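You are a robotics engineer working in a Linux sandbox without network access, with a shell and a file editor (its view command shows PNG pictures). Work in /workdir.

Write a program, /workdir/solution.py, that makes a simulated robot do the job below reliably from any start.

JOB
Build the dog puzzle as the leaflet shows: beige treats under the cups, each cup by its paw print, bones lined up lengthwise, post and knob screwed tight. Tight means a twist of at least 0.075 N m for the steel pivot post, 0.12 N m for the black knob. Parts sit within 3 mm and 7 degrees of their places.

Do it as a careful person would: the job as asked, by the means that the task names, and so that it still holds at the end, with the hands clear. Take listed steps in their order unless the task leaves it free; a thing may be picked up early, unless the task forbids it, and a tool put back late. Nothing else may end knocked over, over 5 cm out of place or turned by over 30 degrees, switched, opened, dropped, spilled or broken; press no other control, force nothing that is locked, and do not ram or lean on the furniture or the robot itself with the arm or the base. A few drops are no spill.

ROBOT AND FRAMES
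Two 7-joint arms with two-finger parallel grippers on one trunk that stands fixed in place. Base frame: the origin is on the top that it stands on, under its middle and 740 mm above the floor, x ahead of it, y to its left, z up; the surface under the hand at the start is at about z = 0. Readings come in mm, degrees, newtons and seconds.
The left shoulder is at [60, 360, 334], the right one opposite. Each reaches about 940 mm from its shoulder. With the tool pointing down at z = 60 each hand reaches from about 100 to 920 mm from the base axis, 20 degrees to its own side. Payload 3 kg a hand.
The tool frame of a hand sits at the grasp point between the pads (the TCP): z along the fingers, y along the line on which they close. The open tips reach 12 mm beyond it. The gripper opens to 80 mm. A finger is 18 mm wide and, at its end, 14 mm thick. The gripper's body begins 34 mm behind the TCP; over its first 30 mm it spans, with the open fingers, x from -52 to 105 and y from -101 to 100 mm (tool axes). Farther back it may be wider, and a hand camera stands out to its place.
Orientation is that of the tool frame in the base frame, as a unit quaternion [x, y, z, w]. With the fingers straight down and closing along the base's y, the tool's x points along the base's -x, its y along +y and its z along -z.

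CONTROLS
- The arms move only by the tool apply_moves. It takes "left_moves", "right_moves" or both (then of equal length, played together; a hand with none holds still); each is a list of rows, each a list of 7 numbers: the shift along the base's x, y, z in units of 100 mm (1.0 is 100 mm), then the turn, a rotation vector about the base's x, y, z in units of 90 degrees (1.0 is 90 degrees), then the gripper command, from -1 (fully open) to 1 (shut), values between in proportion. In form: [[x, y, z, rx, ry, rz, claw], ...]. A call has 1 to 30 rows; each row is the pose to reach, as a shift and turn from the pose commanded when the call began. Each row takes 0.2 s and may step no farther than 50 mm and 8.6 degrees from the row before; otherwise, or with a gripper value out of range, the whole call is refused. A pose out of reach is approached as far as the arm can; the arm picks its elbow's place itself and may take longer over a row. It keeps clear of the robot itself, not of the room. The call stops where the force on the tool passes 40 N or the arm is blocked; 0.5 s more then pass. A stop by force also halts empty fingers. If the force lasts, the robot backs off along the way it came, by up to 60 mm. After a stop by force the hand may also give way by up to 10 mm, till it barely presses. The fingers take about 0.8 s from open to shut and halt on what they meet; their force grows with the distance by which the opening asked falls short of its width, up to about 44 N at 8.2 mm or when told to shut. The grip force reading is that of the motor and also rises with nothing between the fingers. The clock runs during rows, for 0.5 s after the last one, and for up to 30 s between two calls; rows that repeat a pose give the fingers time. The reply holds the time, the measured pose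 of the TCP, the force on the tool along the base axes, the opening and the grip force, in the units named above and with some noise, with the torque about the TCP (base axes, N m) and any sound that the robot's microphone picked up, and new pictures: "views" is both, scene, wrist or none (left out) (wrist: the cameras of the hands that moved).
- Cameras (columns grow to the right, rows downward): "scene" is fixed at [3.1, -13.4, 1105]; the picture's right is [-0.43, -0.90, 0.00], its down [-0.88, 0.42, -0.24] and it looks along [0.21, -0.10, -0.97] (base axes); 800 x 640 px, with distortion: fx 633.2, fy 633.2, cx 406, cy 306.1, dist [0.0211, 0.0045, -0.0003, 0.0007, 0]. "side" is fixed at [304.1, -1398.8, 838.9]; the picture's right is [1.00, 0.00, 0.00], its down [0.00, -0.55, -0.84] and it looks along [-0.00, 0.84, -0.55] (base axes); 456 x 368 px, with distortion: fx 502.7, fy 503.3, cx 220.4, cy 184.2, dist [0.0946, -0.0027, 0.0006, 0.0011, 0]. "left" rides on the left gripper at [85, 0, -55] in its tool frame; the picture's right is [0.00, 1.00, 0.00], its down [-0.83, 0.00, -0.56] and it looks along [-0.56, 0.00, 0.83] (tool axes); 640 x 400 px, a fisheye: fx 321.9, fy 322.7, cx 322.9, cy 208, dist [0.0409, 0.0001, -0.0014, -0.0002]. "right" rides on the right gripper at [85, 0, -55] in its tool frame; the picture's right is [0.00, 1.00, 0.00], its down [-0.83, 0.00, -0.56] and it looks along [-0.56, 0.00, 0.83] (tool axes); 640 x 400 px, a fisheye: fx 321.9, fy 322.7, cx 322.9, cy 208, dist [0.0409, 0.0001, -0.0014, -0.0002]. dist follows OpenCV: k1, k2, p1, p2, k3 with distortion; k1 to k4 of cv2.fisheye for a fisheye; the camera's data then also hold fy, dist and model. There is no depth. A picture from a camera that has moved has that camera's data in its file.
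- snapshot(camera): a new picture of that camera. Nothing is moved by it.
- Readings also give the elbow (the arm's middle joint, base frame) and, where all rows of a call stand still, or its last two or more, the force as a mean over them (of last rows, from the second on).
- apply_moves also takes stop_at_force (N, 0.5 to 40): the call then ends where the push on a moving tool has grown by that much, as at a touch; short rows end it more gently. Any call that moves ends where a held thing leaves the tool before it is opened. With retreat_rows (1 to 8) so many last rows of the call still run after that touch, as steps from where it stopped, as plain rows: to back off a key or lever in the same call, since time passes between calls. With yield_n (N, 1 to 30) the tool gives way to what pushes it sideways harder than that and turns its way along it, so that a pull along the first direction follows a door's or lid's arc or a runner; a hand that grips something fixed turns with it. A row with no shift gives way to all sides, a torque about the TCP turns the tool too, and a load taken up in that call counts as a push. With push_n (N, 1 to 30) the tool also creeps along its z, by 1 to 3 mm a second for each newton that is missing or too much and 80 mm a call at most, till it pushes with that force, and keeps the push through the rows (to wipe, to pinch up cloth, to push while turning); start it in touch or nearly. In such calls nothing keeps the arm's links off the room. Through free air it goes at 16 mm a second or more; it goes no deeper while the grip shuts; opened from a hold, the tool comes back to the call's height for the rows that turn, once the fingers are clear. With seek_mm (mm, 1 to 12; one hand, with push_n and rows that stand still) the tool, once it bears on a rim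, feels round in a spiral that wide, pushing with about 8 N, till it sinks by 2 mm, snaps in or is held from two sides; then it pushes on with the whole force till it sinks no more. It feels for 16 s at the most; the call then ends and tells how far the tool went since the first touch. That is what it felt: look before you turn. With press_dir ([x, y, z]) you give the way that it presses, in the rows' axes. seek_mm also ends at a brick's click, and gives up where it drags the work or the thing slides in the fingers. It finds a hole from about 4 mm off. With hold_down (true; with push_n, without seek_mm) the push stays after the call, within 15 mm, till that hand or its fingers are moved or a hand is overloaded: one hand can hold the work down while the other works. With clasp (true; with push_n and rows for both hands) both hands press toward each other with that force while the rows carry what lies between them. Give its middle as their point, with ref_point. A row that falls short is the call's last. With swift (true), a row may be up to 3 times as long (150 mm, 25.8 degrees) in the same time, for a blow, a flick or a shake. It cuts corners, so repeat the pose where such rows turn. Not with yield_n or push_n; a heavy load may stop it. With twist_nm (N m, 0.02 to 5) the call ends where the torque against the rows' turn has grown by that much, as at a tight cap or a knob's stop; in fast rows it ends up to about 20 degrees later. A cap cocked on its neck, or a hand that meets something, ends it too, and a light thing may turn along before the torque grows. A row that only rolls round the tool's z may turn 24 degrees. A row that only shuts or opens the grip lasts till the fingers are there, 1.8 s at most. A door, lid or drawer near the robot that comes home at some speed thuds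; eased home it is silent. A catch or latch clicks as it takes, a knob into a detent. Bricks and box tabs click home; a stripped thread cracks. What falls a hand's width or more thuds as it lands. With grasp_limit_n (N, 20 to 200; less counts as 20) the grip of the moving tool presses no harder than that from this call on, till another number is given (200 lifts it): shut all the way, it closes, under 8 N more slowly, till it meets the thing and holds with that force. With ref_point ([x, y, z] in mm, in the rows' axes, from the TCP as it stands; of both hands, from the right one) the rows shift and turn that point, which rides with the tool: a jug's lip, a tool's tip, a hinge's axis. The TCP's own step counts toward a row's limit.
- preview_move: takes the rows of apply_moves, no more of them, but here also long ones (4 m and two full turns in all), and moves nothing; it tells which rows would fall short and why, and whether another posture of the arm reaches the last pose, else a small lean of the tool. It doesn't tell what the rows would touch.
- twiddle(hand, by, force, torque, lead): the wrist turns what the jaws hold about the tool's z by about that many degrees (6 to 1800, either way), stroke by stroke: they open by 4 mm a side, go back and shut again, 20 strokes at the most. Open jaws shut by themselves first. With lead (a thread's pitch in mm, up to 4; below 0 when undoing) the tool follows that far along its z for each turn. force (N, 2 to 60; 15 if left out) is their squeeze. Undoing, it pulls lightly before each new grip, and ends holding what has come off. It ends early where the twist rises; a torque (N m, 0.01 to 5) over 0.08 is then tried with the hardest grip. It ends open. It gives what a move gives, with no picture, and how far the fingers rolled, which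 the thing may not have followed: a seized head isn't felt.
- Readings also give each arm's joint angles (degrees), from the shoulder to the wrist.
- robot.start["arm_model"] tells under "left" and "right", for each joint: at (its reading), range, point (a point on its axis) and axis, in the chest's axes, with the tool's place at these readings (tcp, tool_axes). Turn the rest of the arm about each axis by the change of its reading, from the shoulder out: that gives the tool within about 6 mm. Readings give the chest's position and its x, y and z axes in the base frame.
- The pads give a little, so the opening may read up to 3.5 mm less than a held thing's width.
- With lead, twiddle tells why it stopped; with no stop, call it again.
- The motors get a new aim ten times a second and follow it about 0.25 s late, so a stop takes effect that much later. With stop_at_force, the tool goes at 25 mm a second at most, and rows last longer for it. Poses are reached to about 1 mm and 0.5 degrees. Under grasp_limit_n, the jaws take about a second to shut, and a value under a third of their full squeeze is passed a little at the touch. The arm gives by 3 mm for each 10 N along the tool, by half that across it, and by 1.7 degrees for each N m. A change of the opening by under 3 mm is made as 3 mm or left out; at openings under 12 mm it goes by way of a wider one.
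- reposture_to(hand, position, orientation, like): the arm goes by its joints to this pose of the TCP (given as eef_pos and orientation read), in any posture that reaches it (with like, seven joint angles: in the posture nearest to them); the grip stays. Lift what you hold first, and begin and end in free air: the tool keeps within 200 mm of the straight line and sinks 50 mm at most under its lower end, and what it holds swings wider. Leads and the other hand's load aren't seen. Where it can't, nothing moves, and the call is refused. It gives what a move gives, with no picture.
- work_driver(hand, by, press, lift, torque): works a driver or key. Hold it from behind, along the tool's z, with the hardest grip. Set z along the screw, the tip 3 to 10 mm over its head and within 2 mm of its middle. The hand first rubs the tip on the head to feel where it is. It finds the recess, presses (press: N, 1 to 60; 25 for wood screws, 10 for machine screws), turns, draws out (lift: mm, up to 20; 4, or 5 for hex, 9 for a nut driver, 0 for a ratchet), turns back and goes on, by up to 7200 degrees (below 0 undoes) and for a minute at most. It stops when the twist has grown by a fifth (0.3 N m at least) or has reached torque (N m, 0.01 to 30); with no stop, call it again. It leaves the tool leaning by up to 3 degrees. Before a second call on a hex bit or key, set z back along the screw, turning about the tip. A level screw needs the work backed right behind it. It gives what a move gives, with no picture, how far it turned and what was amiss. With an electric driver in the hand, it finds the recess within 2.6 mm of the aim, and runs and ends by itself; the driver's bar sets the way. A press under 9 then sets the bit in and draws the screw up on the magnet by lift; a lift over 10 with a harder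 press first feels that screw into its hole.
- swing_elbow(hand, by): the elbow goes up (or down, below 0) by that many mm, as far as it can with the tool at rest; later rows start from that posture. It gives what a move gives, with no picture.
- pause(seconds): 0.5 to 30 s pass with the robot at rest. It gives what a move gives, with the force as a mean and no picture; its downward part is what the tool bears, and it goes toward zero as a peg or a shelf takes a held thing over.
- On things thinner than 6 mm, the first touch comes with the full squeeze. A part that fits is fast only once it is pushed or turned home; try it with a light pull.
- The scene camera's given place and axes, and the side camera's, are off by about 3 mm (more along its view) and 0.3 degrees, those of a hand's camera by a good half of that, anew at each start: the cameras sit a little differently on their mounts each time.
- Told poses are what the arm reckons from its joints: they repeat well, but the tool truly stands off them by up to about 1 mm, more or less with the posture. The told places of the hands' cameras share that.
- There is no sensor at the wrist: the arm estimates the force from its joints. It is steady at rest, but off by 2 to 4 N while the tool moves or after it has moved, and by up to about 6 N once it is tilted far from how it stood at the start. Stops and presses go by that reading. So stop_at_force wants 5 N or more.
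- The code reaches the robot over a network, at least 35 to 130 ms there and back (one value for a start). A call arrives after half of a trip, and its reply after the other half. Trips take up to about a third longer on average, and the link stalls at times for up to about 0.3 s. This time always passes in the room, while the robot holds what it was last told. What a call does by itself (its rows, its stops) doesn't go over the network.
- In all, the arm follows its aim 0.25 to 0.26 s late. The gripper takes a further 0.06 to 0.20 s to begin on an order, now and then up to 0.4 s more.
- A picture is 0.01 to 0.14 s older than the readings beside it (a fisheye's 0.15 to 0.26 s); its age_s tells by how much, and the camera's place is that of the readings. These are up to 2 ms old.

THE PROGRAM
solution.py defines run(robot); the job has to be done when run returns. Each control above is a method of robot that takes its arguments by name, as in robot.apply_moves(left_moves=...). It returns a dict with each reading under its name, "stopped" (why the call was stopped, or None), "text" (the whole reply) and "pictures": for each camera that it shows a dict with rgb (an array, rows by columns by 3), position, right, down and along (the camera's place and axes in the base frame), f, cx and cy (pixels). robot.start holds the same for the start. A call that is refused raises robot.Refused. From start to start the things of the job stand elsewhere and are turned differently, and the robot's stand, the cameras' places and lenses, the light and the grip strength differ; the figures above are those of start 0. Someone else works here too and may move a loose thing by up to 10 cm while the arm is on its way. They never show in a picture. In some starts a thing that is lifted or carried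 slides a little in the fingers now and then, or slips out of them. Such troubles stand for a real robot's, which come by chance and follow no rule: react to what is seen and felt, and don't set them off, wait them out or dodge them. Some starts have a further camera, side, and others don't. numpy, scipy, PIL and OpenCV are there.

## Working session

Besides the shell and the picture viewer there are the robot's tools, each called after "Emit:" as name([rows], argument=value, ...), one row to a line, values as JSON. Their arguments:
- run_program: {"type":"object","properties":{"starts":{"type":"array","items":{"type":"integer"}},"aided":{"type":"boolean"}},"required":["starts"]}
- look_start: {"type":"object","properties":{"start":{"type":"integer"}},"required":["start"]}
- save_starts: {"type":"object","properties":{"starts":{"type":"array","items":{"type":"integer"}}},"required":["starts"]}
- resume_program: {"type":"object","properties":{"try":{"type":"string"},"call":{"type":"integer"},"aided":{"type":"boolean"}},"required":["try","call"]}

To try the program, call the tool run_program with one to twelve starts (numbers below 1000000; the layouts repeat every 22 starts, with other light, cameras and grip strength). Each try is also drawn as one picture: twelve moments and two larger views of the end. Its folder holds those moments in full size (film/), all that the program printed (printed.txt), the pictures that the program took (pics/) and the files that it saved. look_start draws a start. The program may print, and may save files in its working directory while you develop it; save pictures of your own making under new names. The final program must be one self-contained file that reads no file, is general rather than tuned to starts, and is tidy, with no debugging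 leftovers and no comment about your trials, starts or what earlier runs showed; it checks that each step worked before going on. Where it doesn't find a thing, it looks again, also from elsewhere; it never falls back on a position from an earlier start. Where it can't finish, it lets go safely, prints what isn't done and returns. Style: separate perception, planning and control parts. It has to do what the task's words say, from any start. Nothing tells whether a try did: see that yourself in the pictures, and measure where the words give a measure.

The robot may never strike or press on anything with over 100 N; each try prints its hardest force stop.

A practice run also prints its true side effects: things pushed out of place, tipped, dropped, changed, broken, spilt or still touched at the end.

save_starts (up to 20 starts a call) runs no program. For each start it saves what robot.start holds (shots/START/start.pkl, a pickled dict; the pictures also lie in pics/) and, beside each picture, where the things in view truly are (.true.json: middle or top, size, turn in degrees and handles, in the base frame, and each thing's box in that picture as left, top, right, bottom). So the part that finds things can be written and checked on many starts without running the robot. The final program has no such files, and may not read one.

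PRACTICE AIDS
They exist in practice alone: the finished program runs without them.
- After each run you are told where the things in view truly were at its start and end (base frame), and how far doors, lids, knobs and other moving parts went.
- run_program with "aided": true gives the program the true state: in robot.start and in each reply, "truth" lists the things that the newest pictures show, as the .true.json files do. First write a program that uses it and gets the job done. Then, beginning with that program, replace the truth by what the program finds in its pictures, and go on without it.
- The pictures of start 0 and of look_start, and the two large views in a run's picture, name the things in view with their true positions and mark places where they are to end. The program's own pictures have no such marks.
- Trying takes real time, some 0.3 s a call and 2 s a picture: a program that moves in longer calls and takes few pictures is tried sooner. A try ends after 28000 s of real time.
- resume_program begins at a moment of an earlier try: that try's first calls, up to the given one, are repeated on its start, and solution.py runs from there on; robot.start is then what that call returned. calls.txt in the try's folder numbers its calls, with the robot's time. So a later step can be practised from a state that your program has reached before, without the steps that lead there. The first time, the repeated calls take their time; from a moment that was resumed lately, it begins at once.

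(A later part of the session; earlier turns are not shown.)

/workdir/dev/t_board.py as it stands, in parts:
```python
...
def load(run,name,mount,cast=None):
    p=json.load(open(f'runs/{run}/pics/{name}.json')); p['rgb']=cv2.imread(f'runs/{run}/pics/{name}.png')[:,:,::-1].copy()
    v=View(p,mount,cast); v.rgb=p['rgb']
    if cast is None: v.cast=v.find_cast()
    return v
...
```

View /workdir/tmp/sheet101.png

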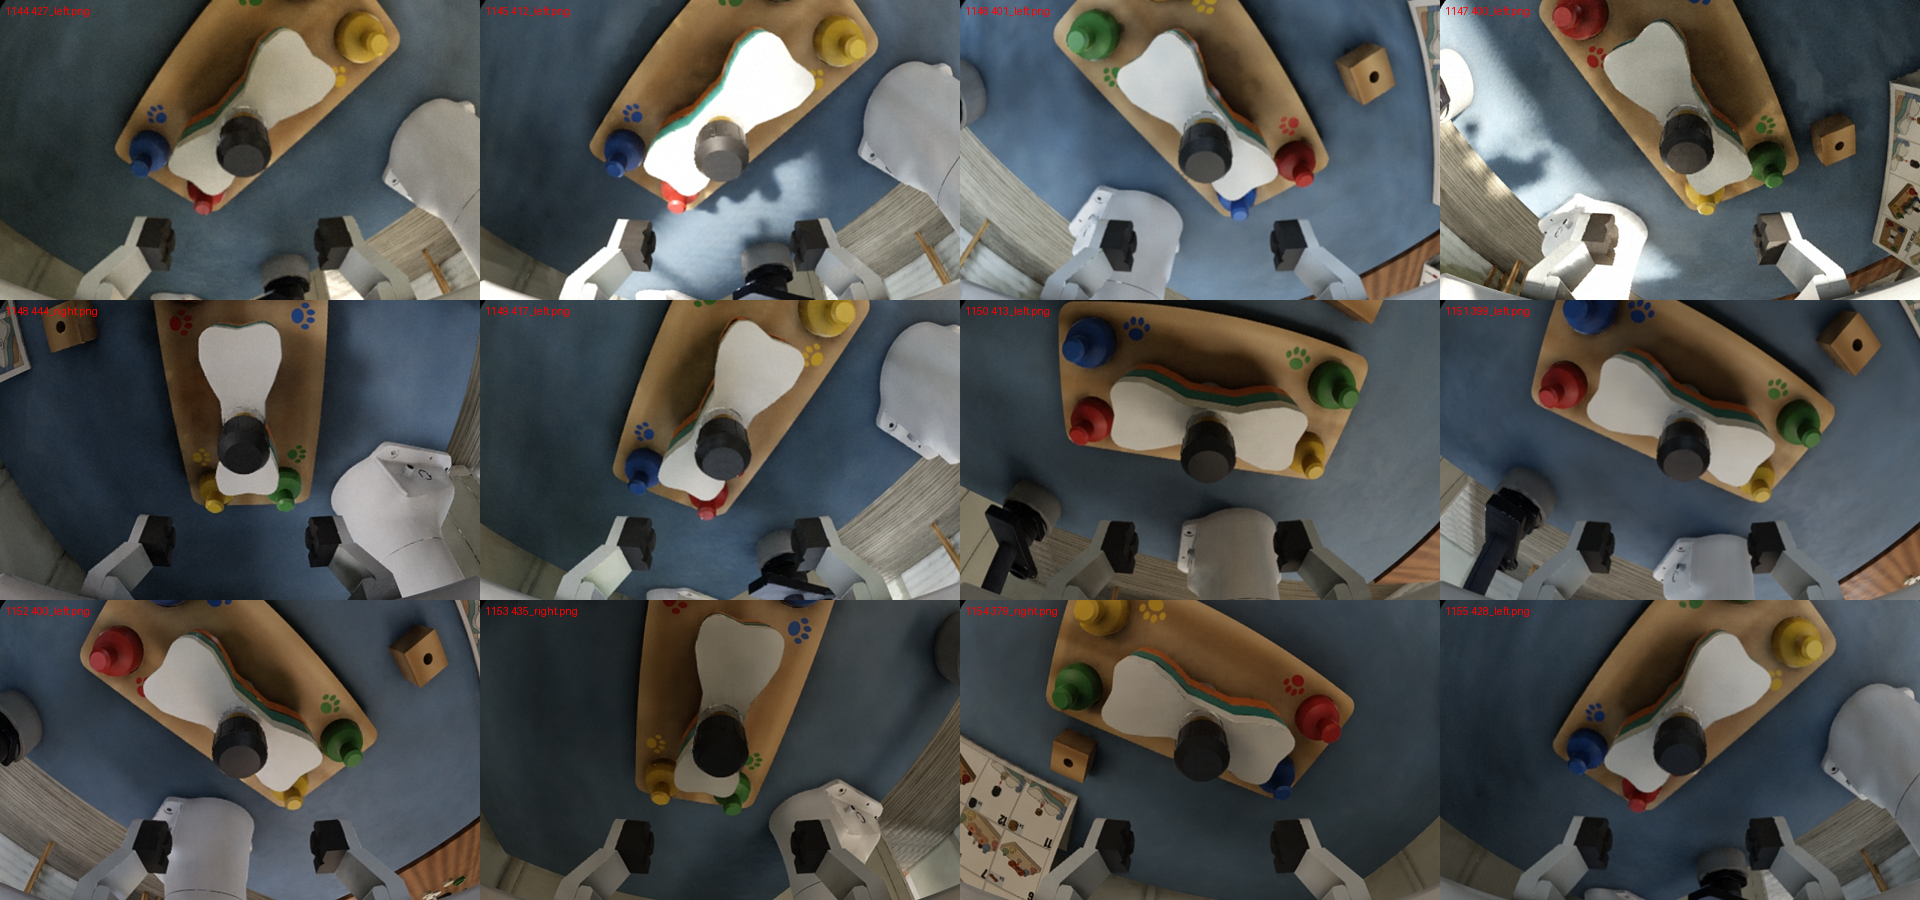

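View /workdir/tmp/end101.png

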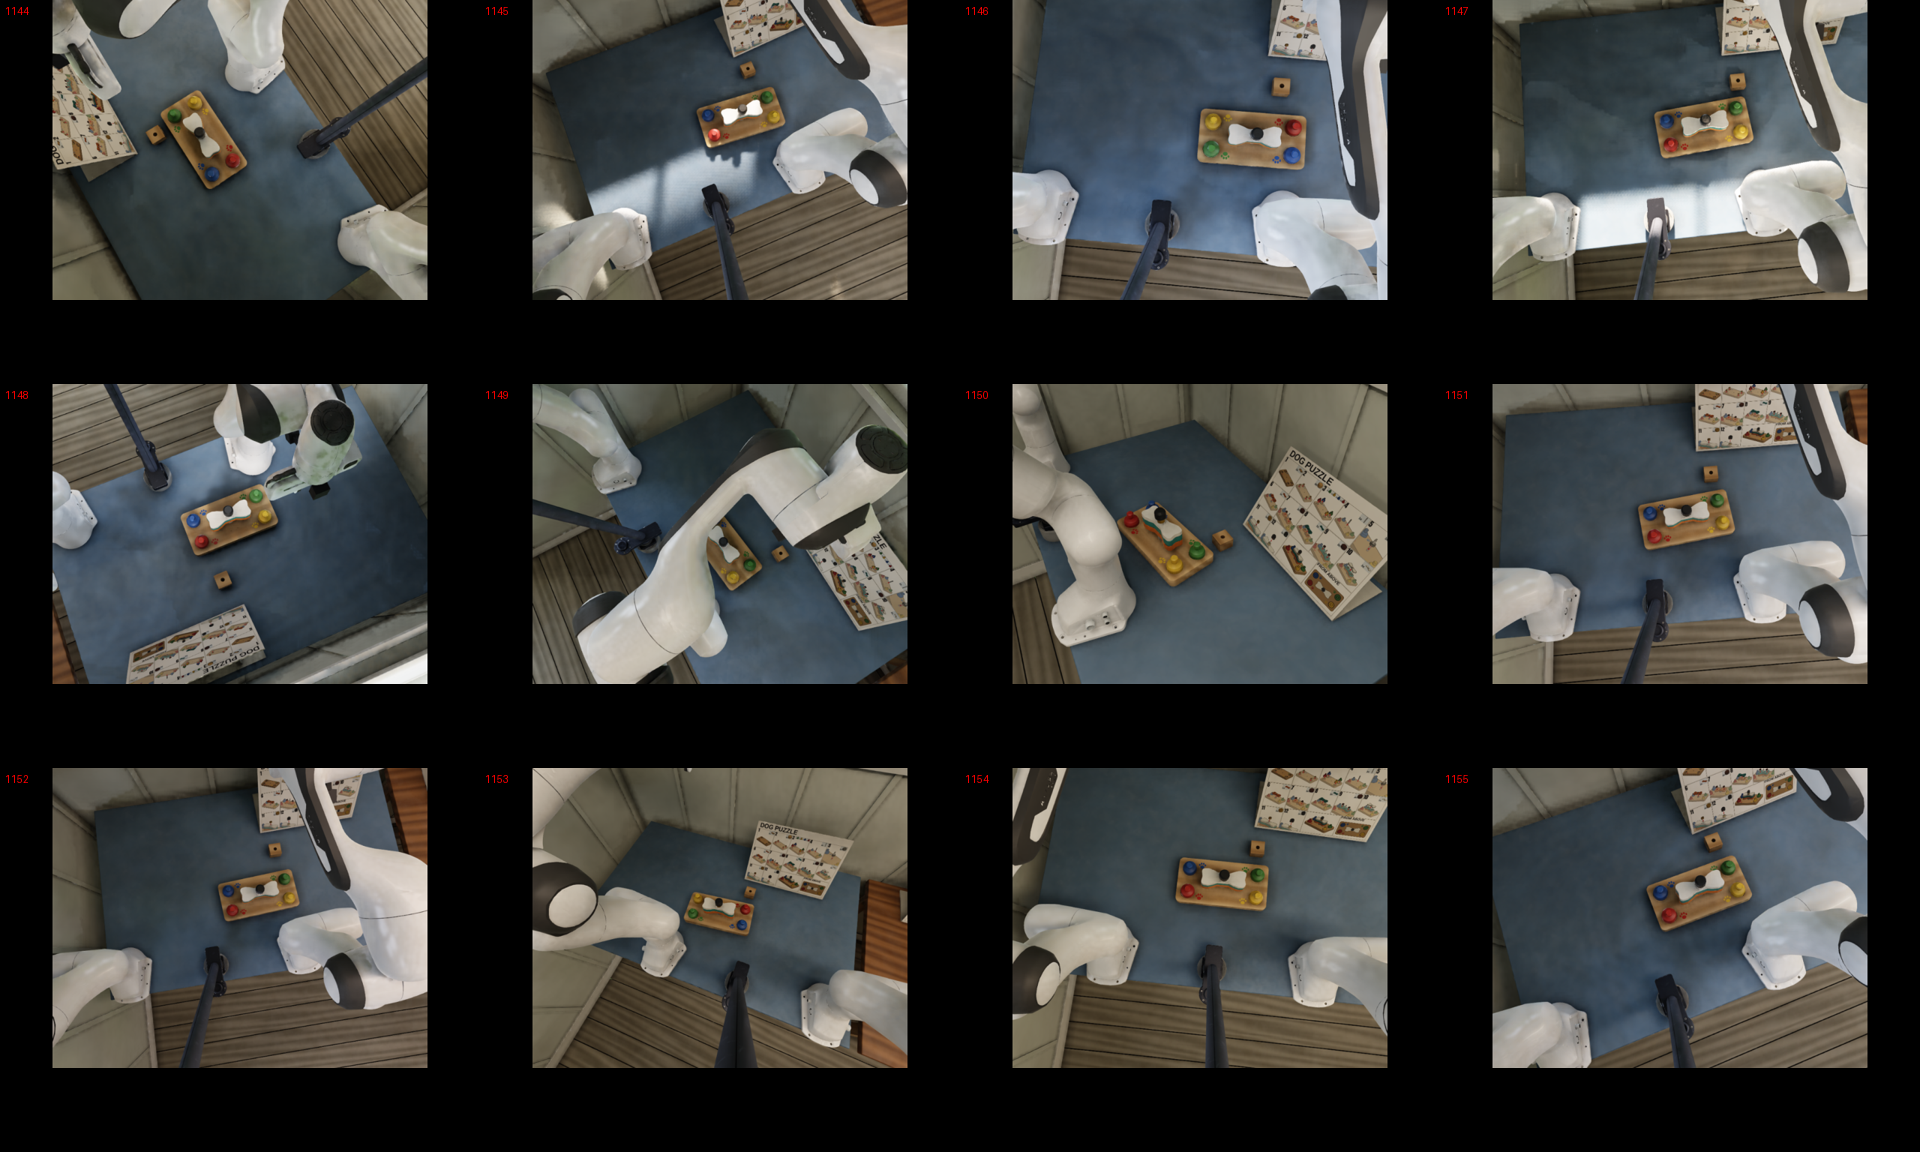

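```bash
cd /workdir; grep -n twiddle runs/101_start1144/calls.txt | cut -c1-260; for d in runs/101_start*; do echo "$d twiddles: $(grep -c twiddle $d/calls.txt)  left-the-tool: $(grep -c 'left the tool' $d/calls.txt)"; done; sed -n '/def twiddle/,/^    def /p' solution.py; head -5 runs/101_start1149/calls.txt | cut -c1-200; for d in runs/101_start*; do cmp -s $d/solution.py solution.py || echo differs $d; done
```

```text
168:168 377.9 s twiddle
169:169 419.8 s twiddle
371:371 836.5 s twiddle
372:372 888.9 s twiddle
373:373 949.0 s twiddle
runs/101_start1144 twiddles: 5  left-the-tool: 0
runs/101_start1145 twiddles: 5  left-the-tool: 0
runs/101_start1146 twiddles: 6  left-the-tool: 0
runs/101_start1147 twiddles: 5  left-the-tool: 0
runs/101_start1148 twiddles: 5  left-the-tool: 0
runs/101_start1149 twiddles: 5  left-the-tool: 0
runs/101_start1150 twiddles: 5  left-the-tool: 0
runs/101_start1151 twiddles: 5  left-the-tool: 0
runs/101_start1152 twiddles: 6  left-the-tool: 0
runs/101_start1153 twiddles: 5  left-the-tool: 0
runs/101_start1154 twiddles: 5  left-the-tool: 0
runs/101_start1155 twiddles: 5  left-the-tool: 0
    def twiddle(self, by, torque):
        """Screw what is between the fingers downward.  Returns whether it came tight, and how far the fingers turned."""
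        reply = self.body.call("twiddle", hand=self.side, by=by, force=20, torque=torque, lead=THREAD_PITCH)
        self.aim, self.opening = self.pose, self.width
        return "rose to the torque" in (reply["stopped"] or "") + reply["text"], reply["fingers rolled"]


# =============================================================================
# The job
# =============================================================================

LOWEST_OVER_POST = POST_TOP - 44        # for the finger tips, before the palm comes near the post
SURVEY_PLACES = np.array([[(400, 230, 420), (400, -230, 420)], [(530, 310, 400), (530, -300, 400)]], float)
ATTEMPTS = 6


@dataclass
class Seat:
    """A place in the puzzle.  Its heights are those of the part's foot over the table."""
    kind: Kind
    base: Kind          # the board, or the bone with the pocket
    spot: tuple         # in the base's axes
    entry: float        # where the part could first touch something
    release: float      # where it is let go
    rest: float         # where it comes to lie
    torque: float = 0.0

    def pose(self, z, base_pose):
1 1.4 s apply_moves
2 3.6 s apply_moves
3 5.5 s apply_moves
4 8.8 s reposture_to
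5 10.8 s reposture_to
```

```bash
cd /workdir; python3 - <<'E'
import glob,json,numpy as np
from PIL import Image, ImageDraw
rows=[]
for run,spot in (('1149',(320,203)),('1151',(181,-475))):
    L=[]
    for f in sorted(glob.glob(f'runs/101_start{run}/pics/*.json')):
        j=json.load(open(f)); p=np.array(j['position'])
        L.append((f[:-5]+'.png',p,np.linalg.norm(p[:2]-spot)))
    k=[i for i,(f,p,d) in enumerate(L) if d<115 and p[2]<150 and i>(25 if run=='1149' else 55)]
    print(run,[(i,L[i][0][-14:],L[i][1].round()) for i in k][:5])
    rows.append([L[i][0] for i in range(k[0]-1,k[0]+4)])
S=Image.new('RGB',(5*400,2*250))
for r,fs in enumerate(rows):
    for c,f in enumerate(fs):
        im=Image.open(f).convert('RGB').resize((400,250)); ImageDraw.Draw(im).text((5,5),f[14:],fill=(255,0,0)); S.paste(im,(c*400,r*250))
S.save('tmp/retry101.png')
E
```

```text
1149 [(31, 's/111_left.png', array([263., 236., 123.])), (34, 's/119_left.png', array([231., 198., 134.])), (76, 's/322_left.png', array([257., 176.,  84.]))]
1151 [(58, '/234_right.png', array([ 130., -546.,  116.]))]
```

View /workdir/tmp/retry101.png

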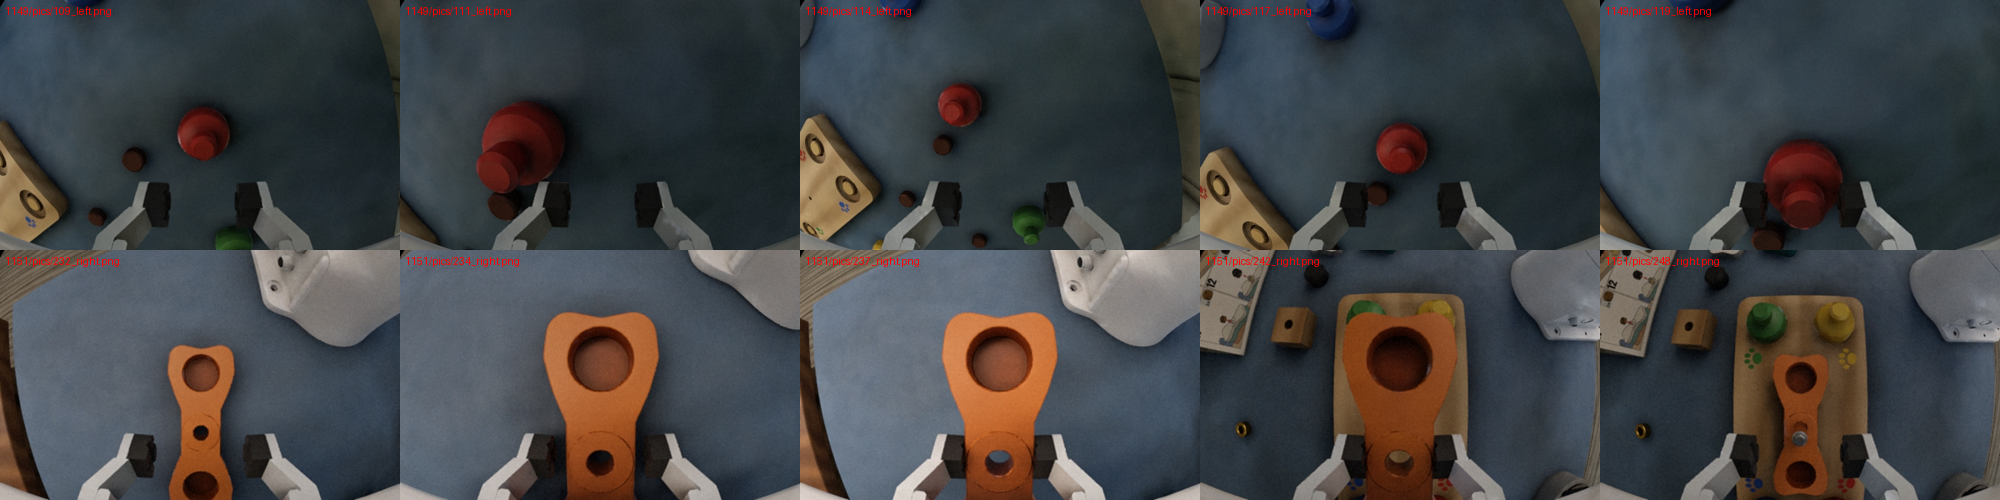

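```bash
cd /workdir; python3 - <<'E'
import glob,json,numpy as np
from PIL import Image, ImageDraw
fs=sorted(glob.glob('runs/101_start1151/pics/*.png'))[54:58]
S=Image.new('RGB',(4*480,300))
for c,f in enumerate(fs):
    print(f,np.round(json.load(open(f[:-4]+'.json'))['position']))
    im=Image.open(f).convert('RGB').resize((480,300)); ImageDraw.Draw(im).text((5,5),f[14:],fill=(255,0,0)); S.paste(im,(c*480,0))
S.save('tmp/retry101.png')
E
md5sum solution.py; grep -nE "open\(|pickle|imread|np\.load|truth" solution.py
```

```text
runs/101_start1151/pics/225_right.png [ 192. -480.  186.]
runs/101_start1151/pics/227_right.png [ 193. -480.  111.]
runs/101_start1151/pics/230_right.png [ 193. -480.  231.]
runs/101_start1151/pics/232_right.png [ 130. -546.  190.]
8ef7becc50432425aa2af29354226fd3  solution.py
```

View /workdir/tmp/retry101.png

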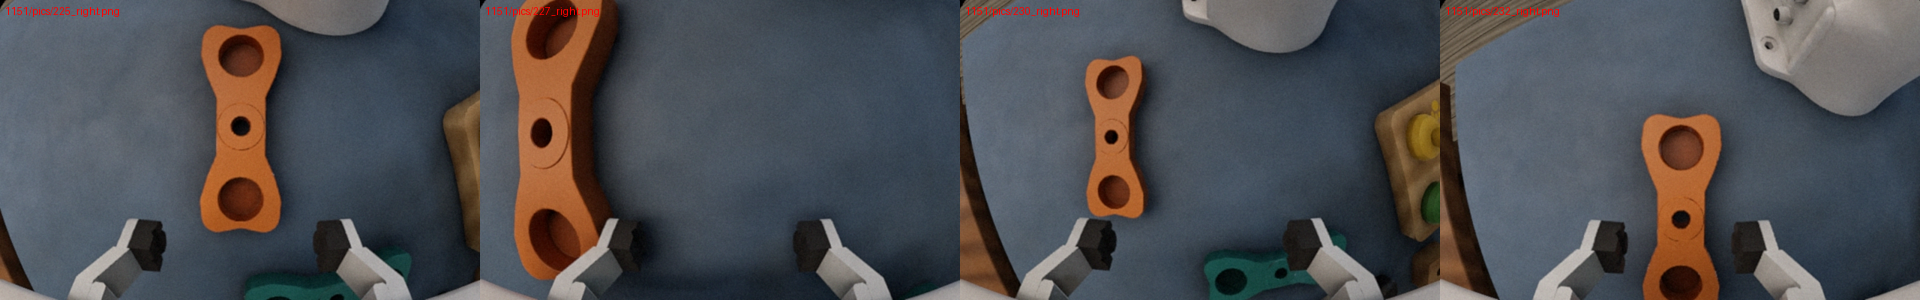

